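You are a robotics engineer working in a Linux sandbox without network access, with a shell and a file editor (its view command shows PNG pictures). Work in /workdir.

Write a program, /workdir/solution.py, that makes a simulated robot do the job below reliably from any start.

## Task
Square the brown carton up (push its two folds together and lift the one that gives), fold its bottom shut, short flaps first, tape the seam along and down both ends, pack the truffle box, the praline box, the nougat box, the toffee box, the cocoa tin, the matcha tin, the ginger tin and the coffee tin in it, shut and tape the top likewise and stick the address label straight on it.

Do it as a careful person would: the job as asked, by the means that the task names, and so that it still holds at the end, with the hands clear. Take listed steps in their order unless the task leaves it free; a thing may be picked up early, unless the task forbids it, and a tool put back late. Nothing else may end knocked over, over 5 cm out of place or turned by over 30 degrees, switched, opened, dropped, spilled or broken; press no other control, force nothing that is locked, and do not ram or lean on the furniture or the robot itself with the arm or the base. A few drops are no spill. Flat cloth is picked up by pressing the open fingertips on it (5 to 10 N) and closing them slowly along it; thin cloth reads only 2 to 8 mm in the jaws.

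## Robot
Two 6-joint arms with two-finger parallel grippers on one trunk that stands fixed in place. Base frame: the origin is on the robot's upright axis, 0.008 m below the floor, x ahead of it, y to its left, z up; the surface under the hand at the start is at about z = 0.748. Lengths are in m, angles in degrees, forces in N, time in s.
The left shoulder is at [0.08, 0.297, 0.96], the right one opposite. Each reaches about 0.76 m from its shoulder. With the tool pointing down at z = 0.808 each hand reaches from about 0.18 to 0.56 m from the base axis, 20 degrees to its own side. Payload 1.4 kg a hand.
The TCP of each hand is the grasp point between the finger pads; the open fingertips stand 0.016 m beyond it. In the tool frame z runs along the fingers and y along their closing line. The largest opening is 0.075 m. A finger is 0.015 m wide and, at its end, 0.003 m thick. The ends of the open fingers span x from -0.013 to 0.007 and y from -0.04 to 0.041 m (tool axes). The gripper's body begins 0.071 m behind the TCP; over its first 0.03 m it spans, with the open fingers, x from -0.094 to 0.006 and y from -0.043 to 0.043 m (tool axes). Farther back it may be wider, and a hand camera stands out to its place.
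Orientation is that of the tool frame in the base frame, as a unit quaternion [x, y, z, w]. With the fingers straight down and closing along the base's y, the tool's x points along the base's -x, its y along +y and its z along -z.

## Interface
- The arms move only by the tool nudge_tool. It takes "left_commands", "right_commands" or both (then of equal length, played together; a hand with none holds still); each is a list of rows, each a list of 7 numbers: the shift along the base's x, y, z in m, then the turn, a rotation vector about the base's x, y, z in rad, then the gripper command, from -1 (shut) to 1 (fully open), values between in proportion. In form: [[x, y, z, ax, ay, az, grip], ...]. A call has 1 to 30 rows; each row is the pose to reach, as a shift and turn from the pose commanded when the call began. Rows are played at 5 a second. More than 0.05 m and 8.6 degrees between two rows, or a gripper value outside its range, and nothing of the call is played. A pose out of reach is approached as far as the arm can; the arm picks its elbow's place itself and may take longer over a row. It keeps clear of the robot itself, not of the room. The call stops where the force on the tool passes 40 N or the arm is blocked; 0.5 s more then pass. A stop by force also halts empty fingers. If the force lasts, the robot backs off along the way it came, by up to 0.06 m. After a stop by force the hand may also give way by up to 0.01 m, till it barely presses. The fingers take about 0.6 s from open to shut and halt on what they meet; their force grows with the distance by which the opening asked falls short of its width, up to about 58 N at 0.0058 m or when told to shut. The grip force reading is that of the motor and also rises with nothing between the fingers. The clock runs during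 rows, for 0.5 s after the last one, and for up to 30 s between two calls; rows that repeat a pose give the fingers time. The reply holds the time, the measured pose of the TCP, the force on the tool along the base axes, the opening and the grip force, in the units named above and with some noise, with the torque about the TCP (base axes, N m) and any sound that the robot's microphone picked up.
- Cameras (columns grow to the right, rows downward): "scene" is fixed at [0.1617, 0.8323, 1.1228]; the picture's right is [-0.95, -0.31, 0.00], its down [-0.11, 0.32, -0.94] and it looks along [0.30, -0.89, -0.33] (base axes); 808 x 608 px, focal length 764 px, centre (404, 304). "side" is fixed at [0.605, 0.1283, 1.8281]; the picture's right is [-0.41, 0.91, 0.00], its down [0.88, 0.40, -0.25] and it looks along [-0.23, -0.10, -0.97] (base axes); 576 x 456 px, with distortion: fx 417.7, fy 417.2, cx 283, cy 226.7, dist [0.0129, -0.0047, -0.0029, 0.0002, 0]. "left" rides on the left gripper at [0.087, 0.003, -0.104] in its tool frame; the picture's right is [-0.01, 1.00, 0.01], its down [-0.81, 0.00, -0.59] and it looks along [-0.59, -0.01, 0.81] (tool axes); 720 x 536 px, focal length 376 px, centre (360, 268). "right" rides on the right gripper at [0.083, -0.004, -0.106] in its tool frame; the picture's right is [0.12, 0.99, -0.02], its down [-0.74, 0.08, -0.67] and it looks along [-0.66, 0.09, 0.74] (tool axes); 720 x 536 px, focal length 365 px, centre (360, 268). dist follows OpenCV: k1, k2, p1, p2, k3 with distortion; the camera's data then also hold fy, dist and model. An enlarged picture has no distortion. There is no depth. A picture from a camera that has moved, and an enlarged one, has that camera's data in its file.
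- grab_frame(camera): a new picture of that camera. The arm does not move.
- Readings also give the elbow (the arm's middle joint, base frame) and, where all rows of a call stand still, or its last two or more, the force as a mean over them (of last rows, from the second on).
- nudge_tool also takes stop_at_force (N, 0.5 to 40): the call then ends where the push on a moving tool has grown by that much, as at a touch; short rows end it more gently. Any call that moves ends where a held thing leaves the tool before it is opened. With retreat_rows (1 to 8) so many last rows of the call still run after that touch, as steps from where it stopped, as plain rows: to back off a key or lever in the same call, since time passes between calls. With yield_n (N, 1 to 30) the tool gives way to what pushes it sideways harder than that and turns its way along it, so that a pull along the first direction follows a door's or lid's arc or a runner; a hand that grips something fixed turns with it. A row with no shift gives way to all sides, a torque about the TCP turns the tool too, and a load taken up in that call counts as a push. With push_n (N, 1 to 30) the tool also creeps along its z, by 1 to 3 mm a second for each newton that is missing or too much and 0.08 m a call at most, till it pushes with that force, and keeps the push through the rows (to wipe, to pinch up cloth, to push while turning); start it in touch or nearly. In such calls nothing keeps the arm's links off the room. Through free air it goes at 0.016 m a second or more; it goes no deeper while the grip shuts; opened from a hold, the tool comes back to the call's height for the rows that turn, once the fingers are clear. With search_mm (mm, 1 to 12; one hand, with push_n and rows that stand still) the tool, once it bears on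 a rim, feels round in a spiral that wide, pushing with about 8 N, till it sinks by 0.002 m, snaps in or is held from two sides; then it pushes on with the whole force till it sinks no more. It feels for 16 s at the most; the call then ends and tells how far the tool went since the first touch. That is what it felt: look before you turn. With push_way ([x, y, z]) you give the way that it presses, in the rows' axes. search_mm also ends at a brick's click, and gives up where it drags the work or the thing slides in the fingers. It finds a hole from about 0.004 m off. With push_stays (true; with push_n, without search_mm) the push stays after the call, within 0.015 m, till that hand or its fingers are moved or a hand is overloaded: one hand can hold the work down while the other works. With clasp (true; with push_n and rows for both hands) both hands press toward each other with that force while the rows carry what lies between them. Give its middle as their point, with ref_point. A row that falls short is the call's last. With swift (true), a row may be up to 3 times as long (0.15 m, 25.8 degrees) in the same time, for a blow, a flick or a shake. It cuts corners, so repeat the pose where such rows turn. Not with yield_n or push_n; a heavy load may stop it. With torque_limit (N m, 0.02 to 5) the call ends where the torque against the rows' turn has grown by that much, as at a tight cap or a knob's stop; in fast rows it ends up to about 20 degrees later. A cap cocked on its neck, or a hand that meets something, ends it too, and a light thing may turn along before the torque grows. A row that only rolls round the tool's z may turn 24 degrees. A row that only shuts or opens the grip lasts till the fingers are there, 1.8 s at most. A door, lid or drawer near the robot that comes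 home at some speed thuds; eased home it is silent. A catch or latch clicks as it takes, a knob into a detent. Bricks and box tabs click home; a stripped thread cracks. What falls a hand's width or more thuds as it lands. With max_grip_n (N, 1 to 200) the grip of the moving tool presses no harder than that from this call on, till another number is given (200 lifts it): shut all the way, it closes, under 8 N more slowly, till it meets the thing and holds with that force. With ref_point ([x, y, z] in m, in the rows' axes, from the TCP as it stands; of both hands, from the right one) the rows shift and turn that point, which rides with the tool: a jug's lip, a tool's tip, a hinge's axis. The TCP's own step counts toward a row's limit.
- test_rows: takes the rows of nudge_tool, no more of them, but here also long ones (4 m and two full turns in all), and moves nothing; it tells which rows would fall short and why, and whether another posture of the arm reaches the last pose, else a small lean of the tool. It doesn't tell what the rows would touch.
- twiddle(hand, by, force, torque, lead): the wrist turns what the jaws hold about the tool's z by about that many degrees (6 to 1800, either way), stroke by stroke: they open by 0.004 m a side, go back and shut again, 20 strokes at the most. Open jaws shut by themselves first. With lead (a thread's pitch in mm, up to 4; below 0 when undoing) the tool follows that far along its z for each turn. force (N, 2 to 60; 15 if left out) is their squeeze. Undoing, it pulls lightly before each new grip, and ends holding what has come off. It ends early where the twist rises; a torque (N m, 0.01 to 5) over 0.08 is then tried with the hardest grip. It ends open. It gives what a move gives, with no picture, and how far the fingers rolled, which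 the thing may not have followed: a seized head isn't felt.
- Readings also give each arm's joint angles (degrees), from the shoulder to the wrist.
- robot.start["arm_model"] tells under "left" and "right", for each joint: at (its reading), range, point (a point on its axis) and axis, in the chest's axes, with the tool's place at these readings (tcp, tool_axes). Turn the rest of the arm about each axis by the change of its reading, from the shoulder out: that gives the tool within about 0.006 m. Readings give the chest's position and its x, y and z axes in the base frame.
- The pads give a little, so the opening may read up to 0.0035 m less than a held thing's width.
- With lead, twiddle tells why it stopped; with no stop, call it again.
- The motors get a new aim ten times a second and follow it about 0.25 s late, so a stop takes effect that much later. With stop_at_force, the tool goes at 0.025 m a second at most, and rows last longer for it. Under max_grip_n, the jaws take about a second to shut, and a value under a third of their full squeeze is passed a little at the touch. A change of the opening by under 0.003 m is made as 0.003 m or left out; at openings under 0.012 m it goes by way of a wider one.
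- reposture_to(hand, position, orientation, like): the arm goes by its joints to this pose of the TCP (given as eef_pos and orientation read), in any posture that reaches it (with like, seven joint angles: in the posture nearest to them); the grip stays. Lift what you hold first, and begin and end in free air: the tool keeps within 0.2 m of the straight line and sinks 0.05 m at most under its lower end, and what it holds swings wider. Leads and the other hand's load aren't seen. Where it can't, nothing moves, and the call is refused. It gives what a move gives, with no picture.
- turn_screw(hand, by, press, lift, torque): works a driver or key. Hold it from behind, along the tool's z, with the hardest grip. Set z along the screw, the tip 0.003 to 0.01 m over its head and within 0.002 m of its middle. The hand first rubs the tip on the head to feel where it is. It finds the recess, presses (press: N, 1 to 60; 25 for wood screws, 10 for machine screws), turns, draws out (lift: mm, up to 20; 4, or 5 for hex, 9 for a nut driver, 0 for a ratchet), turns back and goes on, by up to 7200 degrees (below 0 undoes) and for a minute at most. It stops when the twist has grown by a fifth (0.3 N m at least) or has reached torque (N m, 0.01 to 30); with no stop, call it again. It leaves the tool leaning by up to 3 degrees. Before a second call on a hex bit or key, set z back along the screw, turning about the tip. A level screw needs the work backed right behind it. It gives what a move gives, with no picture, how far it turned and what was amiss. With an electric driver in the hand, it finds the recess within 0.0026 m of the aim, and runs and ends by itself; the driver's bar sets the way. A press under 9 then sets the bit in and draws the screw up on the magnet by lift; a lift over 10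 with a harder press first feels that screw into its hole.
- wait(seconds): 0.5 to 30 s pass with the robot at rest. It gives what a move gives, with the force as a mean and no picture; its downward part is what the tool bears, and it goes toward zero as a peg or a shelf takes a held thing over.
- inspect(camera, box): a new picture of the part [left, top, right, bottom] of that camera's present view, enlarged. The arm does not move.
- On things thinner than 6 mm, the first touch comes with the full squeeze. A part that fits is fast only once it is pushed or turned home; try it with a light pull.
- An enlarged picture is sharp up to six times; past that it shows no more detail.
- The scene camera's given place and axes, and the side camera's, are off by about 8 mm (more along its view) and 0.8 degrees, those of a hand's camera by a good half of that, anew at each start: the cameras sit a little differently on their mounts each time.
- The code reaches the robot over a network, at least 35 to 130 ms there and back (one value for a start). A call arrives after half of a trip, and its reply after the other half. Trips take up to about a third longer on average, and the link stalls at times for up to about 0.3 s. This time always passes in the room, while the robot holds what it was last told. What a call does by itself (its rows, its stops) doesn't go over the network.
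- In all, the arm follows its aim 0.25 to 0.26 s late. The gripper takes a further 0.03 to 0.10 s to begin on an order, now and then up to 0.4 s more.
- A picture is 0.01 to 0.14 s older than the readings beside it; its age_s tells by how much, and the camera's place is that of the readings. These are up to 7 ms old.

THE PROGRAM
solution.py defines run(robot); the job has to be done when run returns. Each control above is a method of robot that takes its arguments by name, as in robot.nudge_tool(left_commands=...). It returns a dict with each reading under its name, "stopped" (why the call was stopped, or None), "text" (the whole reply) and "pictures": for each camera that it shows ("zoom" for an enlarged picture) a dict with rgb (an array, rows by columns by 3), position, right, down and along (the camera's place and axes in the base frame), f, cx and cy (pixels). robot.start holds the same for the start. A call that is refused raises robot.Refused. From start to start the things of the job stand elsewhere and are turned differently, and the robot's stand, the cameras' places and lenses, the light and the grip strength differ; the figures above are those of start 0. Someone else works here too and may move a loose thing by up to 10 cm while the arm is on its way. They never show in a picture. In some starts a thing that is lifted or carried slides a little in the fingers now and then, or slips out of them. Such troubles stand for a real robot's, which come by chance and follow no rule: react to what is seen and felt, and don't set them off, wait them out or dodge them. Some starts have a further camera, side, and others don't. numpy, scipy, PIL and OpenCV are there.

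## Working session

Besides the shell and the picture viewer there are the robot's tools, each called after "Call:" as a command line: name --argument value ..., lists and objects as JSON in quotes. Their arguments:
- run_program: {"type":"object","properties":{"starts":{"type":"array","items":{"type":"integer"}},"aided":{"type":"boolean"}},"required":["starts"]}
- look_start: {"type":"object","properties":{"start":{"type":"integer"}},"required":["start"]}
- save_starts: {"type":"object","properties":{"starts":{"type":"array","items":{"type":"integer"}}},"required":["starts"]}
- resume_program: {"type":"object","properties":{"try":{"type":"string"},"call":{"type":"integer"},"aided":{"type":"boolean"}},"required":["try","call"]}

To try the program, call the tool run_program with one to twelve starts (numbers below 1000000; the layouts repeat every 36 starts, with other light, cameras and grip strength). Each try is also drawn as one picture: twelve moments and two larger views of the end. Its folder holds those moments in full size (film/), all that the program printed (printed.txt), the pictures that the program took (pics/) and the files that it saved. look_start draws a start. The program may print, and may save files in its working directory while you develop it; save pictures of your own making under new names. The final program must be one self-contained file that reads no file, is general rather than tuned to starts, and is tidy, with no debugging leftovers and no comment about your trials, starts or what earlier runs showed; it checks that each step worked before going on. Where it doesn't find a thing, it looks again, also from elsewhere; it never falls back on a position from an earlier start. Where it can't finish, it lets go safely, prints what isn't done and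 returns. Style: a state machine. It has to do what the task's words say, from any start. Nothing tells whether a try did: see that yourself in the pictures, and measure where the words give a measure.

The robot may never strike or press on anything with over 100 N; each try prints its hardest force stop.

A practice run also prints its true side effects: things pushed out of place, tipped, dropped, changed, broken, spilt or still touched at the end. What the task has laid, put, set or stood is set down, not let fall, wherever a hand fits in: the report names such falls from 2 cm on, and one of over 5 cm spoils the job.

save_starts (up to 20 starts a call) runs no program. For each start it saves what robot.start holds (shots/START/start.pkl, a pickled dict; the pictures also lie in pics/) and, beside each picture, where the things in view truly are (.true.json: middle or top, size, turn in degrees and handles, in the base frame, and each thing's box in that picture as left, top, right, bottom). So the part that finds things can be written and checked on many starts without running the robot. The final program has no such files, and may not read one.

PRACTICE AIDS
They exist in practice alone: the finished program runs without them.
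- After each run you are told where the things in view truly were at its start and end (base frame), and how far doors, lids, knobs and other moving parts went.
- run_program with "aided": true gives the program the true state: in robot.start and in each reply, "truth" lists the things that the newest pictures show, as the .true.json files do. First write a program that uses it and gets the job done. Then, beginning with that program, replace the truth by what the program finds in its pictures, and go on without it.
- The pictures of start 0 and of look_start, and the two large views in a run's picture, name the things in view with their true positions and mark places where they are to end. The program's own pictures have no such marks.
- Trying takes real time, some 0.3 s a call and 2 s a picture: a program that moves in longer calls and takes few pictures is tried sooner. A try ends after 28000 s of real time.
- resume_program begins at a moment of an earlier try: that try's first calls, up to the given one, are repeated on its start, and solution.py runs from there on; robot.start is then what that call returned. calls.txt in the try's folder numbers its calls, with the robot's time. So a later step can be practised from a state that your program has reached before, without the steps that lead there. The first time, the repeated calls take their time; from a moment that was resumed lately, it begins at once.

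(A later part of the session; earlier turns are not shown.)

```bash
cd /workdir; cat src/90_work.py
```

```text
# ---------------------------------------------------------------- working on the carton

FLOOR = BOARD - WALL
COLUMNS = (-.03, .027)
PLACES = [(Box, x, y, FLOOR) for x in COLUMNS for y in (.02, -.02)] + [(Tin, x, 0, FLOOR) for x in COLUMNS] + [
    (Tin, 0, y, FLOOR + Good.HEIGHT) for y in (.039, -.039)]
PROUD = .023
PACKING_RANGE, SHUTTING_RANGE = ((.42, .05), -120), (((.43, -.125), -46), ((.47, -.125), -44))


def tilts(place):
    """The tilts of the hand at which it fits between the short flaps, with a good at this place."""
    return (9, 11) if place[1] < 0 else (5, 7) if place[1] else (-8, -4)


class Worker(Mover):
    """Squares, folds, tapes, tips, packs and labels."""

    # where the work is done

    def either(self, plan, carton, least=0.):
        return finest(plan.best(arm, carton.pose, self.surroundings(), None, least) for arm in self.arms)

    def holding(self, carton, grip=gun_grip(True)):
        """The left hand's steps while the gun goes along: it holds the flaps shut, then the carton steady."""
        steps = []
        for plan, part, wider in ((shutting_plan(), TAPING[:4], 0), (dab_plan(*STEADY), TAPING[3:], .028)):
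            hand = np.vstack([hand_balls(Arm.FULL) + (0, 0, 0, wider), self.gun.balls(grip.inv())])
            gun = Step(1, self.right, [rolling(grip, *k).within(carton.pose) for k in part], hand)
            steps.append(plan.best(self.left, carton.pose, self.fixed(), gun.swept))
        return steps

    def fit_for_taping(self, carton, least=0.):
        merit = self.room_for(carton)
        if merit > least:
            merit = min(merit, taping_plan().best(self.right, carton.pose, self.fixed(), None, least).merit)
        return min(merit, *(step.merit for step in self.holding(carton))) if merit > least else merit

    def fit_for_shutting(self, carton, least=0.):
        """How well the hands can fold what is left to fold of a carton that stands like this, and tape it."""
        merit, folds = self.fit_for_taping(carton, least), carton.folds
        for plan in [edge_plan(side) for side in folds if folds[side] < 36] + [squeeze_plan(side) for side in ENDS if folds[side] < 80]:
            if merit > least:
                merit = min(merit, self.either(plan, carton, least).merit)
        return merit

    def packing(self, carton, place, tilt, least=0.):
        return packing_plan(tilt, *place[1:], place[0] is Box).best(self.left, carton.pose, self.surroundings(), None, least)

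    def fit_for_packing(self, carton, least=0.):
        merit = self.room_for(carton)
        for place in PLACES:
            if merit > least:
                merit = min(merit, finest(self.packing(carton, place, tilt, least / 2.5) for tilt in tilts(place)).merit * 2.5)
        return merit

    def work_place(self, carton, packing):
        """The best place for the carton to be shut in, or packed in: amid the range that the arms allow, with room for the goods on its left."""
        fitness, (middle, usual), (far, turn) = (self.fit_for_packing, PACKING_RANGE, (2, 600)) if packing else (
            self.fit_for_shutting, SHUTTING_RANGE[carton.closed], (.25, 40))
        others, choices = np.vstack([self.gun.balls(self.gun.pose)[::4, :3]] + [good.pose.p for good in self.goods if not good.packed]), []
        spots, base = self.grid((.2, .66), (-.1, .75)), self.left.chain.base
        spots = spots[(self.remoteness(spots) < .56) & (self.table.inside(spots) > .035)]
        for foot, change in product(self.grid((.28, .58), (-.22, .3), .015), np.linspace(-1, 1, 9) * (40 if packing else 12)):
            column = Block(flat(foot, usual + change), (LONG / 2, SHORT / 2, 1))
            crowd, room = (column.distance(others) < .05).sum(), (column.distance(spots[np.cross(foot - base, spots - base)[:, 2] > 0]) > .06).sum()
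            choices.append((min(room / 100, 1) - .05 * crowd - norm(foot[:2] - middle) / far - abs(change) / turn, (foot, usual + change)))
        place = pick_best(choices, lambda place, least: fitness(carton.placed(*place), least), .6)
        check(place, 'there is no place to work on the carton')
        return carton.placed(*place)

    # squaring

    def squaring(self, carton):
        """Both hands' steps, and the carton as it will lie after them."""
        fold = carton.pose @ (vec(-LONG / 2, 0, -WALL / 2) - heading(carton.corner) * SHORT / 2)
        base, start = flat((*fold[:2], self.table.z), carton.pose.yaw), 2 if carton.collapsed else round(carton.corner)
        options = [[squaring_plan(arm.side, off, start).best(arm, base, self.table.blocks(.011) + self.fixed()[1:]) for arm in self.arms]
                   for off in (0, -.02, .02, -.035, .035)]
        return (max(options, key=lambda steps: round(min(step.merit for step in steps) * 4 + .4)),
                carton.changed(None, 75).placed(base @ (X * .18), base.yaw, True))

    def fit_for_squaring(self, carton, least=0.):
        return min(step.merit for step in self.squaring(carton)[0])

    def squaring_place(self, care=1.):
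        """Where the flat carton is squared: where it lies, unless the hands hardly reach it there."""
        carton = self.carton
        if not carton.collapsed or self.fit_for_squaring(carton) > .22 * care:
            return carton
        return self.sliding_goal(carton, self.fit_for_squaring, 1, carton.placed(carton.foot, -85, True))

    def course(self):
        """The room that it takes to square the flat carton, stand it up and work on it, and the room that it shuts off behind it."""
        place = self.squaring_place()
        steps, carton = self.squaring(place)
        parts = steps + [carton.changed(carton.pose + X * far) for far in (0, .2)]
        if place is not self.carton:
            parts += self.sliding(self.carton, place) + [between(self.carton, place, share) for share in (.5, 1)]
        while carton.lying:
            carton, steps, stages = self.next_rest(carton, self.places[0])
            parts += steps + stages
            check(len(parts) < 25, 'there is no way to stand the carton up')
        for a, b in zip([carton] + self.places, self.places):
            parts += [between(a.facing(b.pose.yaw), b, share) for share in (.25, .5, .75, 1)]
        return np.vstack([zone_of(*parts, wider=.012), [(*self.feeder.pose @ (-X * far), .03) for far in (.05, .09, .13)]])

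    def open_up(self, harder):
        """Push the two folds together, lift the right one, and bend the walls over so that they stay up."""
        carton, (left, right) = self.carton, self.arms
        steps, opened = self.squaring(carton)
        check(min(step.merit for step in steps) > 0, 'the hands do not reach the folds')
        self.make_room(zone_of(*steps))
        self.approach(*steps, opening=0)
        self.confirm_carton()
        ways = {step.arm: step.aims for step in steps}
        if carton.collapsed:
            self.go({arm: (way[1] + Z * (self.table.z - (way[1].pose @ way[1].at)[2] - .004)).exerting(-Z * 4)
                     for arm, way in ways.items()}, speed=.03, hold=2)
            ways = {arm: [aim + Z * ((arm.pose @ arm.aim.at)[2] - self.table.z) for aim in way] for arm, way in ways.items()}
        self.go({arm: way[1] for arm, way in ways.items()}, speed=.03, hold=1)
        self.settle(left, right, tolerance=.001)
        along = carton.pose.R[:, 0]
        self.go({arm: way[2].exerting() + along * arm.side * .006 for arm, way in ways.items()}, speed=.03, hold=1)
        for first, last, share in ((2, 3, .35), (2, 4, harder), (4, 7, 1)):
            self.go({arm: [aim.exerting(aim.force * share) for aim in way[first:last]] for arm, way in ways.items()}, speed=.035, hold=1)
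            if abs((left.lag() - right.lag()) @ along) > .025:
                self.go({arm: [aim.exerting() for aim in way[last - 1::-1]] for arm, way in ways.items()}, speed=.05)
                raise Trouble('the folds did not give')
        self.go({arm: way[7:] for arm, way in ways.items()}, speed=.045, hold=15)
        self.go({right: ways[right][:-len(BENDING) - 1:-1]}, speed=.04)
        self.back_off({right: along * .1}, .04)
        self.carton, self.likely = opened, [carton, opened.changed(None, 35).placed(opened.foot, carton.pose.yaw, True)]
        self.back_off({left: -left.aim.pose.R[:, 2] * .03, right: Z * .05})

    def shearing(self, target, sides, shift, turn, least=0.):
        """Both hands' steps that shear the tube past square by two flaps and bring it back to a target, and its stages."""
        carton, steps = self.carton, []
        over, last = (139, 94) if carton.corner < 90 else (75, 87)
        start, end = (np.r_[k.foot, k.pose.yaw, corner] for k, corner in ((carton, carton.corner), (target, last)))
        middle = np.r_[end[:3] + shift, end[3] + turn, over]
        stages = [carton.changed(None, k[4]).placed(k[:3], k[3]) for k in (start, *np.linspace(start, middle, 5), *np.linspace(middle, end, 4)[1:])]
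        merit, model = min(map(self.room_for, stages[3:])) * 2, Carton(corner=round(carton.corner))
        for arm, side in zip(self.arms, sides):
            if merit <= least:
                return [Step()], stages
            frames = [stage.hinge(side)[0] @ model.hinge(side)[0].inv() for stage in stages]
            other = Step(1, self.left, steps[0].aims[:2], steps[0].hand).swept if steps else None
            steps.append(pinch_plan(side, model.corner, (0,) * 8).best(arm, frames, self.surroundings(), other, least))
            merit = min(merit, steps[-1].merit)
        steps[0].merit = min(merit, ease(gap_between(*(step.balls for step in steps)).min())) if merit > 0 else merit
        return steps, stages

    def true_up(self, target):
        """Bend the standing tube's creases till it stays square, and set it at a target. Tells whether the hands could."""
        choices = [(1 - math.hypot(x, y) * 2 - abs(turn + 30) / 300, (sides, vec(x, y, 0), turn)) for sides, x, y, turn in product(
            (('back', 'right'), ('back', 'front'), ('left', 'right'), ('left', 'front')), (-.04, 0, .04), (-.04, 0, .04), (0, -15, -30, -45))]
        choice = pick_best(choices, lambda choice, least: self.shearing(target, *choice, least)[0][0].merit, .7)
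        if not choice:
            return False
        steps, stages = self.shearing(target, *choice)
        self.make_room(zone_of(*steps, *stages))
        self.pinch(*steps)
        self.carton, self.likely = stages[-1], [self.carton]
        self.go({step.arm: step.aims[2:6] for step in steps}, speed=.07, spin=25, hold=5)
        self.go({step.arm: step.aims[6:] for step in steps}, speed=.06, spin=20, hold=2)
        self.unpinch(*self.arms)
        return True

    # folding

    def keep_down(self, end, side):
        """One hand keeps a short flap down. Returns the other hand's step that bends a long flap over it."""
        carton, arm, blocks = self.carton, getattr(self, end), self.surroundings()
        plans = {arm: keeping_plan(end, side), self.other(arm): edge_plan(side, round(carton.folds[side]))}

        def beginning_with(first):
            step, second = plans[first].best(first, carton.pose, blocks), self.other(first)
            swept = Step(1, first, step.aims[:7], hand_balls(Arm.FULL)).swept if step.aims else None
            return {first: step, second: plans[second].best(second, carton.pose, blocks, swept)}

        steps = max(map(beginning_with, self.arms), key=lambda steps: min(step.merit for step in steps.values()))
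        check(min(step.merit for step in steps.values()) > 0, f'the hands cannot keep the {end} flap down')
        self.approach(steps[arm], opening=0)
        self.go({arm: steps[arm].aims[1]}, speed=.04, hold=1)
        check(norm(arm.lag()) < .018, f'the hand does not get down to the {end} flap')
        self.settle(arm, tolerance=.003, tries=2)
        arm.busy = True
        return steps[self.other(arm)]

    def bend(self, side, proud=None):
        """Press a flap down by its free edge, over a short one that may stand proud."""
        carton = self.carton
        step = self.keep_down(proud, side) if proud else self.either(edge_plan(side, round(carton.folds[side])), carton)
        check(step.merit > 0, f'the hands cannot get at the {side} flap')
        arm, other, outward = step.arm, self.other(step.arm), carton.hinge(side)[0].R[:, 0]
        self.approach(step, opening=0)
        thought, seen = (state.flap(side, state.folds[side]) @ (Z * FLAP) for state in (carton, self.confirm_carton(arm)))
        for beside, deepest in ((0, .0085), (-.004, .01), (.004, .012)):
            above, first, *way = (aim + outward * (np.clip((seen - thought) @ outward, -.008, .008) + beside) for aim in step.aims)
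            self.go({arm: above}, speed=.03, hold=1)
            self.settle(arm, tries=2)
            self.go({arm: first.exerting(-Z * 2)}, speed=.03, hold=1)
            if arm.lag()[2] < deepest:
                break
        else:
            raise Trouble(f'the fingertips miss the {side} flap')
        self.carton, self.likely = carton.changed(**{side: 65 if side in ENDS else 45}), [carton]
        for i, aim in enumerate(way):
            lag = arm.lag()
            if not (-.018 if i < len(way) - 3 else -.03) < lag[2] < .026:
                self.carton, self.likely = carton.changed(**{side: 33}), [carton, self.carton]
                break
            if other.busy and i == len(way) - 4:
                self.stand_back(other)
            lag[2] *= i > 2
            arm.urge(.8 * lag)
            self.go({arm: aim}, speed=.05, hold=1)
        arm.relax()
        other.busy = False
        self.go({arm: [arm.aim.exerting(), arm.aim.exerting() + Z * (above.pose.p[2] - arm.aim.pose.p[2])]}, speed=.045)

    def stand_back(self, arm):
        """Take one hand away while the other stays at its work."""
        other = self.other(arm)
        self.back_off({arm: Z * .025})
        arm.busy, other.busy = False, True
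        self.move(arm, raised(arm, arm.side * 35))
        other.busy = False

    def crease(self, side, opening):
        """Squeeze a short flap against its wall, so that it stays down. Returns how far the jaws closed."""
        step = self.either(squeeze_plan(side), self.carton)
        check(step.merit > 0, f'the hands cannot get at the {side} flap')
        arm, aims = step.arm, step.aims
        self.approach(step, opening=Arm.FULL)
        self.confirm_carton()
        self.go({arm: aims[1:3]}, speed=.05, hold=1)
        check(norm(arm.lag()) < .02, f'the jaws do not get over the {side} wall')
        for width in (.05, .03, opening, opening):
            self.go({arm: aims[3].exerting(opening=width)}, hold=3, max_grip_n=200)
        reached = arm.width
        self.go({arm: [aim.exerting(opening=Arm.FULL) for aim in aims[2::-1]]}, speed=.035)
        self.carton = self.carton.changed(**{side: 93 if reached < PROUD else 78})
        return reached

    # taping

    def press_roller(self, x, z, pitch, force):
        """Roll the gun to a point of the seam, pressing. The left hand pushes back against it."""
< truncated 4 characters >    left, right = self.arms
        aim = rolling(right.grip, x, z, pitch, force).within(self.carton.pose)
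        backing, inward = left.aim.exerting(Z * left.aim.force[2] - aim.force * (.5, .5, 0)), unit(aim.force)
        right.urge(inward * (right.shift @ inward) * -.6)
        for _ in range(3):
            stopped, lag = self.go({right: aim, left: backing}, speed=.04, hold=1), right.lag()
            astray = lag - inward * (lag @ inward)
            check(not stopped and abs(lag @ inward) < .025 and norm(astray) < .035, 'the roller left its course')
            right.urge(astray * .5)
            if norm(astray) < .012:
                return
        raise Trouble('the roller is stuck')

    def float_roller(self, pitch, *points):
        """Lead the roller through points close to the carton."""
        arm = self.right
        aims = [rolling(arm.grip, x, z, pitch).within(self.carton.pose) for x, z in points]
        stopped = self.go({arm: aims, self.left: self.left.aim.exerting(Z * self.left.aim.force[2])}, speed=.04, hold=1)
        check(not stopped, f'the gun was stopped: {stopped}')
        for _ in range(4):
            if norm(arm.lag()) < .003:
                return
            arm.urge(arm.lag())
            self.play({arm: [arm.aim] * 2})
        check(norm(arm.lag()) < .008, 'the roller does not get round the edge')

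    def shut_flaps(self, step):
        """The left hand comes down astride the gap between the long flaps and holds them shut."""
        carton, arm = self.carton, self.left
        gap = carton.pose.R[:, 1] * FLAP / 2 * (sin(carton.folds['front']) - sin(carton.folds['back']))
        aims = [aim + gap * share for aim, share in zip(step.aims, (1, 1, .5, 0, 0, 0))]
        self.approach(Step(1, arm, aims, step.hand), opening=Arm.FULL)
        self.confirm_carton()
        self.go({arm: aims[1:]}, speed=.04, hold=2)
        check(arm.lag()[2] > -.012, 'the long flaps do not shut')
        self.carton, self.likely = carton.changed(**SHUT), [carton]
        shut = self.confirm_carton(within=.02)
        check(min(shut.folds[side] for side in SIDES) > 75, 'a long flap is not held down')
        self.carton = shut.changed(**SHUT)

    def check_gun(self, within):
        """See that the gun lies in the jaws as it did before it was lifted. A nose that has sagged a little is allowed for."""
        arm = self.right
        check(arm.width > Gun.WIDTHS[0], 'the tape gun slipped from the jaws')
        slip = arm.grip.R @ (self.see_roller() - self.roller)
        if -.016 < slip[2] < -.005:
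            arm.grip = Pose(arm.grip.p, rot(Y, math.degrees(slip[2] / (Gun.ROLLER - arm.grip.p)[0])) @ arm.grip.R)
            slip[2] = 0
        reach = min(arm.reach(rolling(arm.grip, *point).within(self.carton.pose).pose) for point in TAPING)
        check(norm(slip) < within and reach > 0, 'the tape gun slid in the jaws')

    def roll_tape(self, within):
        """With the gun in the right hand: hold the long flaps shut and tape up one end, along the seam and down the other."""
        carton, (left, right), wide, high = self.carton, self.arms, AT_WALL + .005, ON_TOP + .004
        hold, steady = self.holding(carton, right.grip)
        check(min(hold.merit, steady.merit) > 0, 'the left hand cannot hold the flaps down')
        self.move(right, rolling(right.grip, *TAPING[0]).within(carton.pose).pose)
        self.check_gun(within)
        right.busy, self.heard = True, []
        self.shut_flaps(hold)
        self.float_roller(10, (wide, -TAB))
        for z in (-TAB, -.042, -.025, -.008):
            self.press_roller(AT_WALL, z, 10, -X * 5.5)
        check('rip' in self.heard, 'the tape does not run')
        self.float_roller(6, (wide, -.008), (wide, .01), (.122, high), (.104, high))
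        for point in ((.104, ON_TOP, 6), TAPING[3]):
            self.press_roller(*point, -Z * 6)
        self.back_off({left: Z * .03})
        self.dab(steady.aims[0].within(self.carton.pose @ carton.pose.inv()), 18)
        for point in (*TAPING[4:6], (-.08, ON_TOP, -42), TAPING[6]):
            self.press_roller(*point, -Z * 6)
        self.go({left: left.aim.exerting(-Z * 9)})
        self.float_roller(-55, (-.1, high), (-.122, high), (-wide, .012))
        self.float_roller(-55, (-wide, -.01))
        self.go({left: left.aim.exerting(-Z * 18)})
        for z in (-.01, -.026, -.042, -TAB):
            self.press_roller(-AT_WALL, z, -55, X * 6)
        self.cut_tape()
        self.back_off({left: Z * .03})
        self.move(left, raised(left, 45))
        self.back_off({right: Z * .08})
        right.busy = False

    def cut_tape(self):
        """Tip the gun onto its blade till the tape has parted, and draw it away."""
        (left, right), self.heard = self.arms, []
        for pitch, force in ((-47, 5), (-41, 6), (-40, 8), (-39, 10), (-38, 11)):
            if 'snap' not in self.heard:
                self.press_roller(-AT_WALL, -TAB, pitch, X * force)
        right.relax()
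        self.go({right: rolling(right.grip, -AT_WALL - .03, -TAB, -40).within(self.carton.pose),
                 left: left.aim.exerting(Z * left.aim.force[2])}, speed=.04, hold=1)

    def bare_spots(self):
        """At how many places of its course the tape is seen to be missing. The right hand looks round the far end for that."""
        carton, arm, end = self.carton, self.right, self.carton.hinge('right')[0]
        self.aim_camera(arm, end.p, lambda q: .06 * norm(q - arm.q) - unit(end.inv() @ arm.chain.pose(q) @ self.mounts[arm].p)[0])
        views, bare = [view for view in self.views if view.arm] + [self.look(arm)], 0
        for point, normal, least in [(vec(x, 0, BOARD), Z, .17) for x in np.linspace(-.09, .09, 5)] + [
                (vec(side * (LONG / 2 + BOARD), 0, z), X * side, least) for side, least in ((1, .09), (-1, .2)) for z in (-.018, -.036)]:
            points, contrasts = carton.pose @ (point + np.outer((-.048, -.043, -.038, -.01, 0, .01, .038, .043, .048), Y)), []
            for view in views:
                pixels = view.project(points)
                if unit(view.pose.p - points[4]) @ carton.pose.R @ normal > .35 and view.shows(points, pixels).all():
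                    before, middle, behind = np.log(view.colours(pixels).reshape(3, 3, 3).mean(1) + .035)
                    contrasts.append(min(norm(middle - card) for card in (before, behind, (before + behind) / 2)))
            bare += max(contrasts, default=1) < least
        return bare

    def dab(self, aim, force):
        """The left fingertips come down on a point and press."""
        self.travel({self.left: aim.pose + Z * .015}, self.blocks(), 0, .012)
        self.settle(self.left)
        self.go({self.left: [aim.exerting(-Z * 2), aim.exerting(-Z * force)]}, speed=.04, hold=2)

    # turning the carton over

    @property
    def span(self):
        """The way from the right fingertips to the left ones."""
        return self.left.pose @ self.left.aim.at - self.right.pose @ self.right.aim.at

    def tipping(self, start, goal, least=0.):
        """Both hands' steps to lift the carton by two points off its middle and lay it on its side."""
        first, last = start.pose @ PIVOT, goal.pose @ vec(0, -PIVOT[1], -WALL - PIVOT[2])
        tall, ahead = math.hypot(SHORT / 2 + BOARD - PIVOT[1], WALL + FLAP + PIVOT[2]), -goal.pose.R[:, 2]
        foot = vec(*last[:2], self.table.z) - ahead * tall * .45
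        points = [first] * 3 + [vec(*first[:2], self.table.z + tall + .004), foot + Z * (tall + .01)]
        points += [foot + tall * (Z * cos(a) + ahead * sin(a)) - Z * .004 for a in (5, 15, 27)] + [last - Z * .003]
        frames = [flat(point, (goal if i > 3 else start).pose.yaw) for i, point in enumerate(points)]
        return [pivot_plan(arm.side).best(arm, frames, self.surroundings(), None, least) for arm in self.arms]

    def tip_over(self, target):
        """Lay the carton, which stands on its open flaps, on its side with those toward the robot, or first slide it round for that."""
        start, model = self.carton, Carton(closed=True)

        def merit(choice, least):
            goal = model.placed(*choice, True)
            value = self.room_for(goal)
            if value > least:
                value = min(value, *(step.merit for step in self.tipping(start, goal, least)))
            if value > least:
                value = min(value, self.fit_for_standing(goal, target, least))
            return value

        choices = [(1 - norm(foot - start.foot) * 2 - abs(turn) / 250, (foot + heading(start.pose.yaw + turn + 90) * .04, start.pose.yaw + turn))
                   for foot in self.grid((.3, .6), (-.2, .2), .03) for turn in range(-75, 16, 15)]
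        choice, ready = pick_best(choices, merit, .65), start.placed(self.places[0].foot, -76)
        if (start.pose.yaw > -60 or norm(start.foot - ready.foot) > .05) and (not choice or merit(choice, 0) < .4):
            return self.slide(self.sliding_goal(start, lambda goal, _: (-46 - goal.pose.yaw) / 50, wish=ready))
        check(choice, 'there is no room to turn the carton over')
        goal = model.placed(*choice, True)
        steps = self.tipping(start, goal)
        self.make_room(zone_of(goal, start.placed((start.foot + goal.foot) / 2, (start.pose.yaw + choice[1]) / 2)))
        self.approach(*steps, opening=0)
        self.confirm_carton()
        self.go({step.arm: step.aims[1:3] for step in steps}, speed=.03, hold=2)
        self.carton, self.likely, least = goal, [start], norm(self.span) - .016
        for part in (slice(3, 4), slice(4, 5), slice(5, None)):
            if norm(self.span) > least:
                self.go({step.arm: step.aims[part] for step in steps}, speed=.05, spin=15, hold=1)
        held = norm(self.span) > least
        self.back_off({arm: unit(self.span) * arm.side * .028 for arm in self.arms}, .04)
        check(held, 'the carton has slipped from the fingertips')

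    # packing

    def enter(self, place, tilt, opening=None):
        """Bring the left hand over a place in the carton. Returns its aims, for the long walls as they are seen from there."""
        step = self.packing(self.carton, place, tilt)
        check(step.merit > 0, 'the hand does not get into the carton')
        self.approach(step, opening=opening)
        across, shift = self.carton.pose.R[:, 1], self.confirm_carton(self.left).pose.p - self.carton.pose.p
        return [aim + across * (shift @ across) for aim in step.aims]

    def thread(self, aims):
        """Lead the left hand through aims one by one, making up for what it strays sideways."""
        for aim in aims:
            self.go({self.left: aim}, speed=.07, hold=1)
            self.left.urge(self.left.lag() * (.6, .6, 0))

    def stow(self, good, place, tilt):
        """Put a good in its place in the carton."""
        arm = self.left
        self.take_good(good, self.picking(arm, good, tilt, OFF_MIDDLE))
        self.lift(arm)
        aims = self.enter(place, tilt)
        check(arm.width > good.WIDTHS[0], f'the {good.name} slipped from the jaws')
        self.thread(aims[:5])
        if arm.lag()[2] < -.01:
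            self.blocked[place] += 1
            if self.blocked[place] < 3:
                self.thread(aims[3::-1])
                raise Trouble(f'something lies where the {good.name} is to go')
        else:
            self.go({arm: aims[5] + Z * (.004 + arm.lag()[2])}, speed=.04, hold=2)
        self.release(arm, arm.width + .009)
        good.packed = True
        self.thread(aims[6:7])
        self.shove(aims)

    def shove(self, aims):
        """Push a box that the hand is over against the long wall, and leave the carton."""
        if aims[7:]:
            above, beside, pushed = aims[7:]
            self.jaws(self.left, 0)
            self.thread([above, beside])
            self.go({self.left: pushed}, speed=.04, hold=1)
            self.left.relax()
            self.go({self.left: pushed.toward(beside, .5)}, speed=.06)
        self.thread(aims[3::-1])

    # labelling

    def labelling(self, carton, least=0.):
        """A merit; the steps that take the label, lay it on a long flap and hold it there; its place on the carton and in the jaws."""
        blocks, best, (left, right) = self.surroundings(), (least,), self.arms
        for skew, turn in product(range(-60, 31, 10), (1, -1)):
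            grip = label_grip(skew * turn, turn)
            if right.held and angle(grip.R, right.grip.R) > 1:
                continue
            take = label_plan(skew * turn, turn, False).best(right, self.feeder.pose + Z * Feeder.HEIGHT, blocks + carton.blocks())
            worth = min(take.merit * 1.4, 1) * (1.6 - abs(skew) / 200)
            for place in (flat((0, y, BOARD), yaw) for y, yaw in product((-.04, .04), (180, 0)) if worth > 0):
                lay = label_plan(skew * turn, turn, True).best(right, carton.pose @ place, blocks + carton.blocks(SIDES), None, best[0] / worth)
                if lay.merit > 0:
                    hold = dab_plan(tuple((place @ (X * .035))[:2].round(3))).best(left, carton.pose, blocks, lay.swept)
                    if worth * min(lay.merit, hold.merit) > best[0]:
                        best = worth * min(lay.merit, hold.merit), take, lay, hold, place, grip
        return best

    def take_label(self, step):
        arm = self.right
        self.aim_camera(arm, self.feeder.pose.p + Z * Feeder.HEIGHT, lambda q: norm(q - arm.solve(step.aims[0].pose)[0]))
        slip = self.confirm(self.feeder, arm)
        near, there, bent, *off = (aim.within(slip) for aim in step.aims)
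        self.approach(Step(1, arm, [near, there], step.hand), opening=.036)
        self.go({arm: there}, speed=.04, hold=1)
        check(norm(arm.lag()) < .008, 'the jaws do not get onto the label')
        self.settle(arm, tries=2)
        self.nip(arm, bent)
        self.go({arm: off}, speed=.04, hold=1)

    def stick_label(self, take, lay, hold, place, grip):
        """Take the label from its feeder, lay it on the carton and press it down."""
        left, right = self.arms
        if not right.held:
            self.take_label(take)
            right.held, right.grip = Label('label'), grip
        self.move(right, lay.aims[0].pose + Z * .02)
        self.go({right: lay.aims[0]}, speed=.04, hold=1)
        self.settle(right)
        self.go({right: lay.aims[1:-3]}, speed=.03, hold=1)
        right.held, right.busy = None, True
        self.dab(hold.aims[0], 6)
        self.jaws(right, .012, hold=3)
        self.go({right: lay.aims[-3:]}, speed=.03)
        self.stand_back(right)
        for along in (.018, 0, -.018, -.038):
            self.back_off({left: Z * .025})
            press = dab_plan(tuple((place @ (X * along))[:2].round(3))).best(left, self.carton.pose, self.surroundings())
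            check(press.merit > 0, 'the hand cannot press the label down')
            self.dab(press.aims[0], 6)
        self.back_off({left: Z * .025})
```

```bash
cd /workdir; cat src/6_plans.py
```

```text
# ---------------------------------------------------------------- choosing how a hand does a step

def attitudes(step, steepest=90):
    """Tool axes that point down or lean up to so far, with every roll."""
    return np.array([rot(heading(toward), lean) @ DOWN @ rot(Z, roll) for lean in range(0, steepest + 1, step)
                     for toward in np.linspace(0, 360, max(1, round(360 / step * sin(lean))), endpoint=False)
                     for roll in range(0, 360, step)])


DOWN, NOWHERE = frame(-Z, -X), np.zeros((0, 4))
ATTITUDES = attitudes(15)
PAD = vec(-.003, 0, .006)
FINGER_TIP = np.array([(x, y, .016) for x in (-.013, .007) for y in (-.0023, .0023)])


def touch(point, R, way, force=0):
    """The shut fingertips bear on a point, with the corner or edge that is foremost along a way."""
    ahead = FINGER_TIP @ (way @ R)
    at = FINGER_TIP[ahead > ahead.max() - 1e-4].mean(0)
    return Aim(tip_at(point, R, at), way * force, None, at)


def ease(gap):
    """1 for a gap that is ample, 0 for one that is too tight."""
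    return np.minimum(gap / .015 + .3, 1)


class Step:
    """One hand's way through a step. Its merit is 1 at best, and 0 or less where it can't be done."""

    def __init__(self, merit=-1., arm=None, aims=(), hand=None):
        self.merit, self.arm, self.aims, self.hand = merit, arm, aims, hand

    @cached_property
    def balls(self):
        return self.arm.balls(np.array([self.arm.solve(aim.pose)[0] for aim in self.aims]), self.hand)

    @property
    def swept(self):
        """Centres and radii of all the room that the arm needs on the way."""
        centres, radii = self.balls
        return centres.reshape(1, -1, 3), np.tile(radii, len(centres))


class Plan:
    """All the ways (a cost and aims each) in which a hand could do a step, in a frame that is placed later."""

    def __init__(self, ways, opening=0, near=(), load=None):
        costs, self.ways = zip(*ways)
        self.P, self.R = (np.array([[getattr(aim.pose, part) for aim in way] for way in self.ways]) for part in 'pR')
        self.hand, self.near = hand_balls(opening), near
        room = np.ones(len(costs))
        for block in near:
            centres = self.P[:, :, None] + self.hand[:, :3] @ self.R.swapaxes(2, 3)
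            room = np.minimum(room, ease((block.distance(centres) - self.hand[:, 3])[..., 8:].min((1, 2))))
        self.kept = np.flatnonzero(room > 0)
        self.P, self.R, self.room, self.worth = (k[self.kept] for k in (self.P, self.R, room, np.exp(-np.array(costs))))
        self.hand = self.hand if load is None else np.vstack([self.hand, load])

    def best(self, arm, frames, blocks, other=None, least=0.):
        """The best way for an arm, with the plan's frame in one place or in one for each aim."""
        frames = frames if isinstance(frames, list) else [frames] * self.P.shape[1]
        p, R = np.array([f.p for f in frames]), np.array([f.R for f in frames])
        Q, margin = arm.chain.solve_all(((R @ self.P[..., None])[..., 0] + p).reshape(-1, 3), (R @ self.R).reshape(-1, 3, 3))
        Q, bound = Q.reshape(-1, len(frames), 6), np.minimum(margin.reshape(-1, len(frames)).min(1) / 16, self.room)
        order, space, chosen = np.argsort(-bound * self.worth), Space(arm.chain, self.hand, blocks, other), None
        for start in range(0, len(order), 12):
            some = order[start:start + 12]
            if bound[some[0]] * self.worth[some[0]] <= least:
                break
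            gaps = space.gaps(Q[some].reshape(-1, 6)).reshape(len(some), -1).min(1)
            centres, radii = arm.chain.balls(Q[some].reshape(-1, 6), NOWHERE)
            centres = (centres.reshape(len(some), len(frames), -1, 3) - p[:, None]) @ R
            for block in self.near:
                gaps = np.minimum(gaps, (block.distance(centres) - radii).min((1, 2)))
            merits = np.minimum(bound[some], ease(gaps)) * self.worth[some]
            if merits.max() > least:
                least, chosen = float(merits.max()), self.ways[self.kept[some[merits.argmax()]]]
        return Step(least, arm, [aim.within(f) for aim, f in zip(chosen, frames)], self.hand) if chosen else Step()


def finest(steps):
    return max(steps, key=lambda step: step.merit)


def pick_best(choices, merit, enough=1.):
    """Of (worth, choice) pairs, the choice for which worth times merit(choice, least) is most, or None."""
    best, chosen = 0, None
    for worth, choice in sorted(choices, key=lambda pair: -pair[0]):
        if worth * enough <= best * 1.05:
            break
        value = worth * min(merit(choice, best / worth), enough)
        if value > best + 1e-6:
            best, chosen = value, choice
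    return chosen


# ---------------------------------------------------------------- the ways of each step

OPENING = ((9, 18), (18, 15), (30, 9), (45, 6), (60, 4), (75, 3), (90, 2.5))
BENDING = (90, 100, 110, 120, 130, 138)


@cache
def squaring_plan(side, off, start):
    """The frame lies on the table under the left fold, x toward the right one.

    The aims: over the table, beside the fold, at it, through the corner angles of OPENING, then those of BENDING.
    The left fingertips bear on the lower board of their fold, the right fingers' flank on the upper board of theirs.
    """
    angles = [start] + [max(a, start) for a, _ in OPENING]

    def way(turn, tilt):
        def tip(x, z, lean, force, down=0):
            return touch(vec(x, off, z), rot(X, tilt) @ rot(Y, -side * lean) @ frame(-Z, turn * Y), -Z).exerting((side * force, 0, -down))

        forces = np.interp(angles, *zip(*OPENING))
        if side > 0:
            opening = [tip(-BOARD * sin(a), .001, np.interp(a, (30, 75), (24, 34)), force, force / 6) for a, force in zip(angles, forces)]
            bending = [tip(-.007, .05, 40, 0)] + [tip(-.006, .05, 58, a / 35) for a in BENDING]
        else:
            opening = [tip(LONG + .001 + SHORT * cos(a) + BOARD * sin(a), max(SHORT * sin(a) - .004 - a / 9000, .003), 7, force)
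                       for a, force in zip(angles, forces)]
            bending = [tip(LONG + (.007 - .05 * cos(a)) / sin(a) + .14 * cos(a), .14 * sin(a), 24, a / 35) for a in (90, *BENDING)]
        beside = opening[0].exerting() + -X * side * .016
        return [beside + Z * .02, beside, *opening, *bending]

    return Plan((abs(tilt) / 25, way(turn, tilt)) for turn in (1, -1) for tilt in range(-30, 31, 10))


@cache
def sliding_plan(side, across, corner, lying, closed, *folds):
    """The frame lies on the table under the carton's middle.

    The shut fingertips bear on one end of a lying carton, from the table. The open jaws come astride a corner of a standing one.
    """
    carton = Carton(Pose(), corner, closed, dict(zip(ENDS + SIDES, folds))).placed(vec(0, 0, 0), 0, lying)
    if lying:
        opening, inward, point = 0, X * side, vec(-side * (LONG / 2 + BOARD) - cos(corner) * SHORT / 2, 0, .001)
        force = inward * 7 - Z * (2.5 if side > 0 else .5)
    else:
        opening, inward, point = .04, unit(vec(side, -across, 0)), vec(-side * (LONG / 2 + BOARD), across * (SHORT / 2 + BOARD), 0)
        force, point = unit(point) * (-10 if closed else -6), point + Z * (carton.depth - .03)

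    def way(turn, tilt, lean):
        beside = np.cross(Z, inward)
        R = rot(inward, tilt) @ rot(beside, -lean) @ frame(-Z, turn * (beside if lying else inward))
        aim = touch(point + inward * opening / 2 * cos(tilt), R, -Z if lying else inward)
        near = aim.exerting(force * Z)
        return [aim + (Z * .023 - inward * (.025 + opening / 4)), near + inward * -.015, near + inward * .004] + [aim.exerting(force)] * 5

    tilts = range(-30, 31, 10) if lying else range(-50, 51, 10)
    return Plan(((abs(tilt) / (40 if lying else 160) + lean / 200, way(turn, tilt, lean))
                 for turn, tilt, lean in product((1, -1), tilts, range(25, 66, 10))), opening, carton.blocks())


@cache
def pressing_plan(side, middle):
    """Like sliding_plan, for the flat carton: the shut fingertips press on it, on their side of a line across it."""
    def way(x, y, R):
        aim = touch(vec(x, y, 2 * BOARD), R, -Z)
        return [aim + Z * .035, aim + Z * .01, aim] + [aim.exerting(-Z * 7)] * 5

    xs = [x for x in middle - side * vec(.08, .13) if abs(x) < .18]
    return Plan(((1.3 + R[2, 2] + abs(y) - abs(x - middle) * 2.3, way(x, y, R)) for x, y, R in product(xs, (-.08, 0, .08), attitudes(20, 40))),
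                0, [Block(Pose(X * middle), (.005, .2, .3))])


@cache
def pinch_plan(side, corner, leads):
    """In the carton's frame: the jaws come over a flap's free edge, then hold it, bent outward by each of the leads."""
    carton = Carton(corner=corner)
    hinge, half = carton.hinge(side)

    def way(turn, slant, off, share):
        poses = [hinge @ Pose((BOARD / 2, off, .057), rot(Y, lead * share) @ rot(X, slant) @ frame(-Z, turn * Y)) for lead in leads]
        return [Aim(pose) for pose in [poses[0].back(.05 / cos(slant) ** .5), *poses]]

    ways = ((abs(slant) / 400 + abs(off) * 3 + abs(share - 1) / 5, way(turn, slant, off, share)) for turn, slant, off, share in product(
        (1, -1), range(-60, 61, 12), np.linspace(-.4, .4, 5) * half, (.5, 1, 1.4) if any(leads) else (1,)))
    return Plan(ways, .04, carton.blocks([side]) + [Block(hinge @ Pose((BOARD / 2, 0, .03)), (0, half, .03))])


@cache
def edge_plan(side, start=0):
    """In the carton's frame: the fingertips lie across a flap's free edge and press it down along its arc."""
    carton = Carton(folds=dict.fromkeys(ENDS, 95 * (side in SIDES)) | {'front': 45 * (side == 'back')})
    hinge, half = carton.hinge(side)
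    force, lowest = (9, -.045) if side in ENDS else (13, .003)
    arc = [(rot(Y, -a) @ vec(BOARD * min(.5 + a / 60, 1), 0, FLAP) + X * .008 * ((a - start) / (52 - start)) ** 2,
            np.interp(a, (25, 52), (force, 4))) for a in [start] + [a for a in (6, 13, 22, 32, 42, 52) if a > start + 4]]
    points = [(arc[0][0] + Z * .014, 0), *arc, *((vec(-.056, 0, z), 4) for z in np.linspace(.03, lowest, 5 if side in ENDS else 3))]
    ways = ((abs(lean) / 300 + abs(off) * 2 + abs(skew) / 120,
             [Aim(tip_at(p + vec(.0035 * (turn < 0), off, 0), rot(Z, skew) @ rot(X, lean) @ frame(-Z, turn * X)), -Z * f).within(hinge)
              for p, f in points])
            for turn, lean, skew, off in product((1, -1)[:1 + (side in SIDES)], range(-40, 41, 10), range(-30, 31, 15), np.linspace(-.5, .5, 5) * half))
    return Plan(ways, 0, carton.blocks([side]))


@cache
def keeping_plan(end, side):
    """In the carton's frame: the fingertips come between the long flaps and keep a short one down while one of those closes."""
    carton = Carton(folds=dict.fromkeys(ENDS, 90))
    sweep = [Block(carton.flap(side, fold) @ Pose(Z * FLAP / 2), (BOARD, LONG / 2, FLAP / 2)) for fold in (20, 40)]
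    sign, ways = vec(1 if end == 'right' else -1, 1 if side == 'front' else -1, 1), []
    for R, x, y in product(ATTITUDES, (.047, .065, .08), (0, .025, .045)):
        aim = touch(sign * (x, y, -.004), R, -Z, 1)
        ways.append((.3 * (1 + R[2, 2]), [aim.exerting() + (Z * .03 - R[:, 2] * (.02, 0, .02)), aim]))
    return Plan(ways, 0, carton.blocks(ENDS) + sweep)


@cache
def squeeze_plan(side):
    """In the carton's frame: the open jaws come down astride an end wall and its bent flap, and close on both."""
    carton = Carton(folds=dict.fromkeys(ENDS, 70))
    points = ((-.012, .05, 0), (-.012, 0, 3), (-.012, -.03, 3), (-.003, -.03, 0))

    def way(turn, lean, tilt, off):
        R = rot(X, lean) @ rot(Y, tilt) @ frame(-Z, turn * Y)
        return [Aim(tip_at(vec(x, off, z), R), -Z * f).within(carton.hinge(side)[0]) for x, z, f in points]

    return Plan(((abs(k[1]) / 200 + abs(k[2]) / 70 + abs(k[3]) * 2, way(*k)) for k in product(
        (1, -1), range(-40, 41, 10), (-10, 0, 10), (-.04, -.02, 0, .02, .04))), Arm.FULL, carton.blocks([side]))


@cache
def shutting_plan():
    """In the carton's frame: the open hand comes down astride the seam's left end and holds both long flaps shut."""
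    def way(lean):
        R = rot(Y, lean) @ DOWN
        return [touch(vec(-.08, 0, BOARD + z), R, -Z).exerting(-Z * force, opening) for z, force, opening in (
            (.075, 0, .075), (.04, 2, .075), (.02, 6, .075), (.01, 8, .06), (0, 10, .05), (0, 14, .05))]

    return Plan(((abs(lean + 10) / 200, way(lean)) for lean in range(-50, 31, 10)), Arm.FULL, Carton(folds=SHUT).blocks(SIDES))


SHUT = dict.fromkeys(ENDS + SIDES, 90)
STEADY = ((-.04, .06), (0, .06), (.04, .06))


@cache
def dab_plan(*points):
    """In the carton's frame: the shut fingertips come down on one of these points of its top, not so flat that they dig in."""
    return Plan(((.7 * (1 + R[2, 2]) + abs(R[2, 0]) * .2 + max(abs(R[2, 1]) - .62, 0) * 8, [touch(vec(*p, BOARD), R, -Z)])
                 for p in points for R in attitudes(15, 60)), 0, Carton(folds=SHUT).blocks())


def gun_grip(reverse):
    """The tool on the gun's handle; reversed, its camera is on the side of the roll."""
    return Pose((-.045 if reverse else -.065, -.0175, .026), frame(sin(20) * X - cos(20) * Z, X if reverse else -X))


@cache
def gun_plan(reverse):
    return Plan([(0, [Aim(gun_grip(reverse) + Z * .06), Aim(gun_grip(reverse))])], .045)


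@cache
def towing_plan():
    """In the gun's frame: the shut fingertips come down on the hub, over the gun's balance, and press on it to take it along."""
    def way(R):
        aim = touch(vec(*Gun.BALANCE[:2], Gun.HEIGHT), R, -Z)
        return [aim + Z * .04, aim + Z * .01, aim] + [aim.exerting(-Z * 7)] * 3

    return Plan((1 + R[2, 2] + max(abs(R[2, 0]) - .4, 0), way(R)) for R in attitudes(15, 60))


def rolling(grip, x, z, pitch, force=(0, 0, 0)):
    """In the carton's frame: the gun's roller on the line of the seam, the gun pitched about it."""
    R = rot(Y, pitch + 90) @ rot(X, 90)
    return Aim(tip_at(vec(x, 0, z), R, Gun.ROLLER) @ grip, force, None, grip.inv() @ Gun.ROLLER)


AT_WALL, ON_TOP, TAB = LONG / 2 + BOARD + Gun.ROLLER_RADIUS, BOARD + Gun.ROLLER_RADIUS, .058
TAPING = ((AT_WALL + .03, -.053, 10), (AT_WALL, -.053, 10), (AT_WALL, .01, 10), (.06, ON_TOP, 0), (0, ON_TOP, -10),
          (-.05, ON_TOP, -25), (-.1, ON_TOP, -52), (-AT_WALL, .005, -55), (-AT_WALL, -.06, -55), (-AT_WALL - .03, -.06, -34))


@cache
def taping_plan(first=0):
    grip = gun_grip(True)
    return Plan([(0, [rolling(grip, *k) for k in TAPING[first:]])], .02, load=Gun('').balls(grip.inv()))


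PIVOT = vec(0, -.055, -.04)


@cache
def pivot_plan(side):
    """The frame lies amid the two fingertips that hold the carton by its end walls. They come beside it, touch it, then press.

    They bear on a corner, for the carton to swing about, but not on their narrow edges, which are slippery.
    """
    inward = X * side

    def way(R):
        aim = touch(-inward * (LONG / 2 + BOARD), R, inward)
        return [aim + inward * -.02, aim + inward * .006] + [aim.exerting(inward * 9 + Z * .5)] * 7

    ways = ((max(abs(abs(R[0, 0]) - .3) - .05, 0) * 2 + .1 - .1 * R[0, 2] * side, way(R))
            for R in ATTITUDES if R[0, 2] * side > .3 and abs(R[0, 0]) < max(abs(R[0, 1]) * .85, .35))
    return Plan(ways, 0, [Block(Pose(), (LONG / 2, .2, .2))])


OFF_MIDDLE = .005


def good_grip(tilt, short=0.):
    """The tool on a good, tilted about the jaws' closing line."""
    return tip_at(vec(-short, 0, Good.HEIGHT - np.interp(abs(tilt), (20, 30), (.007, .011))), rot(Y, -tilt) @ DOWN, PAD)


@cache
def dragging_plan():
    """The frame lies amid a good's top, x away from the arm: the shut fingers hook over its far rim and draw it nearer."""
    return Plan((tilt / 25 + abs(roll) / 150, [touch(vec(x, 0, z), rot(Y, -tilt) @ DOWN @ rot(Z, roll), -Z, force)
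                                               for x, z, force in ((.028, .02, 0), (.032, -.003, 4), (-.005, -.003, 4))])
                for tilt, roll in product(range(45, 70, 3), range(-90, 91, 15)))


@cache
def picking_plan(square, tilt, short=0., askew=False):
    """In a good's frame: from above to the grip. A box is taken by its faces, unless that may be askew."""
    grip = good_grip(tilt, short)
    yaws = range(0, 360, 90 if square and not askew else 10)
    return Plan(((square * abs(wrap(yaw, 90)) / 25, [Aim(pose).within(flat((0, 0, 0), yaw)) for pose in (grip.back(.02) + Z * .035, grip)])
                 for yaw in yaws), .066)


@cache
def righting_plan():
    """In a lying good's frame: the jaws take it aslant, from the side of its lid, so that they can stand it up."""
    grips = [Good.ON_SIDE @ good_grip(tilt, .006) @ tip_at(PAD, rot(Z, roll), PAD) for tilt, roll in ((50, 0), (40, 180))]
    return Plan(((0, [Aim(grip.back(.02) + Z * .04), Aim(grip)]) for grip in grips), .066)


@cache
def packing_plan(tilt, x, y, z, square):
    """In the carton's frame: a good goes down between the flaps in five aims, swung clear of its neighbour, then to its place.

    Then the hand rises off it. By a box it comes down again on the side of the carton's middle, and pushes it to the wall.
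    """
    def way(yaw, cant, entry):
        def aim(across, high, lean, swing=0):
            return Aim(tip_at(vec(x + .1 * sin(swing), across, z + high) + grip @ TIP, rot(Y, -swing) @ rot(X, lean) @ grip.R))

        grip, out = flat((0, 0, 0), yaw) @ good_grip(tilt, OFF_MIDDLE), np.sign(y)
        first, last = vec(y / 2 + entry / 1200, FLAP + .02 - z, entry), vec(y, 0, cant + 200 * y * square)
        push = [aim(out * far, high, cant + 200 * out * far) for far, high in ((-.018, .034), (-.018, .004), (.036, .004)) if square]
        down = [aim(*(last + (first - last) * share), 5 * (x > 0)) for share in (1, .75, .5, .25, .11)]
        return [*down, aim(*last), aim(y, .034, last[2]), *push]

    yaws = (0, 180) if square else (-20, -10, 0, 10, 20, 160, 170, 180, 190, 200)
    return Plan(((abs(cant) / 30 + abs(entry) / 200 + abs(wrap(yaw, 180)) / 100, way(yaw, cant, entry)) for yaw, cant, entry in product(
        yaws, (-4, 0, 4) if square else (-8, -4, 0, 4, 8), range(-30, 31, 10))), .056, Carton(closed=True).blocks())


def label_grip(skew, turn, dip=0):
    """The tool on the label's free end, in the label's frame. The jaws come askew, and bend that end squarely up."""
    return Pose((-.038, 0, 0), rot(Y, dip)) @ tip_at(-X * .008 * abs(sin(skew)), frame(heading(skew), turn * heading(skew + 90)))


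@cache
def label_plan(skew, turn, laying):
    """In the label's frame. To take it, the jaws come before its free end, onto it, up with it as they close, and off.

    To lay it, its far end touches first and the jaws come down on an arc about that. The last three aims draw them away.
    """
    def way(dip):
        arc = [.085 * vec(1 - cos(a), 0, sin(a)) for a in np.linspace(dip + 10, dip / 3, 5)]
        shifts = (arc[0] + Z * .015, *arc, *(arc[-1] + vec(*k) for k in ((-.012, 0, 0), (-.025, 0, .01), (-.025, 0, .04)))) if laying else (
            -X * .035, X * 0, .021 * vec(1 - cos(dip), 0, sin(dip)), Z * .03, vec(-.01, 0, .05), vec(-.04, 0, .08))
        return [Aim(label_grip(skew, turn, dip) + shift) for shift in shifts]

    return Plan(((dip / 120, way(dip)) for dip in range(12, 73 if laying else 61, 4)), .012 if laying else .03)
```

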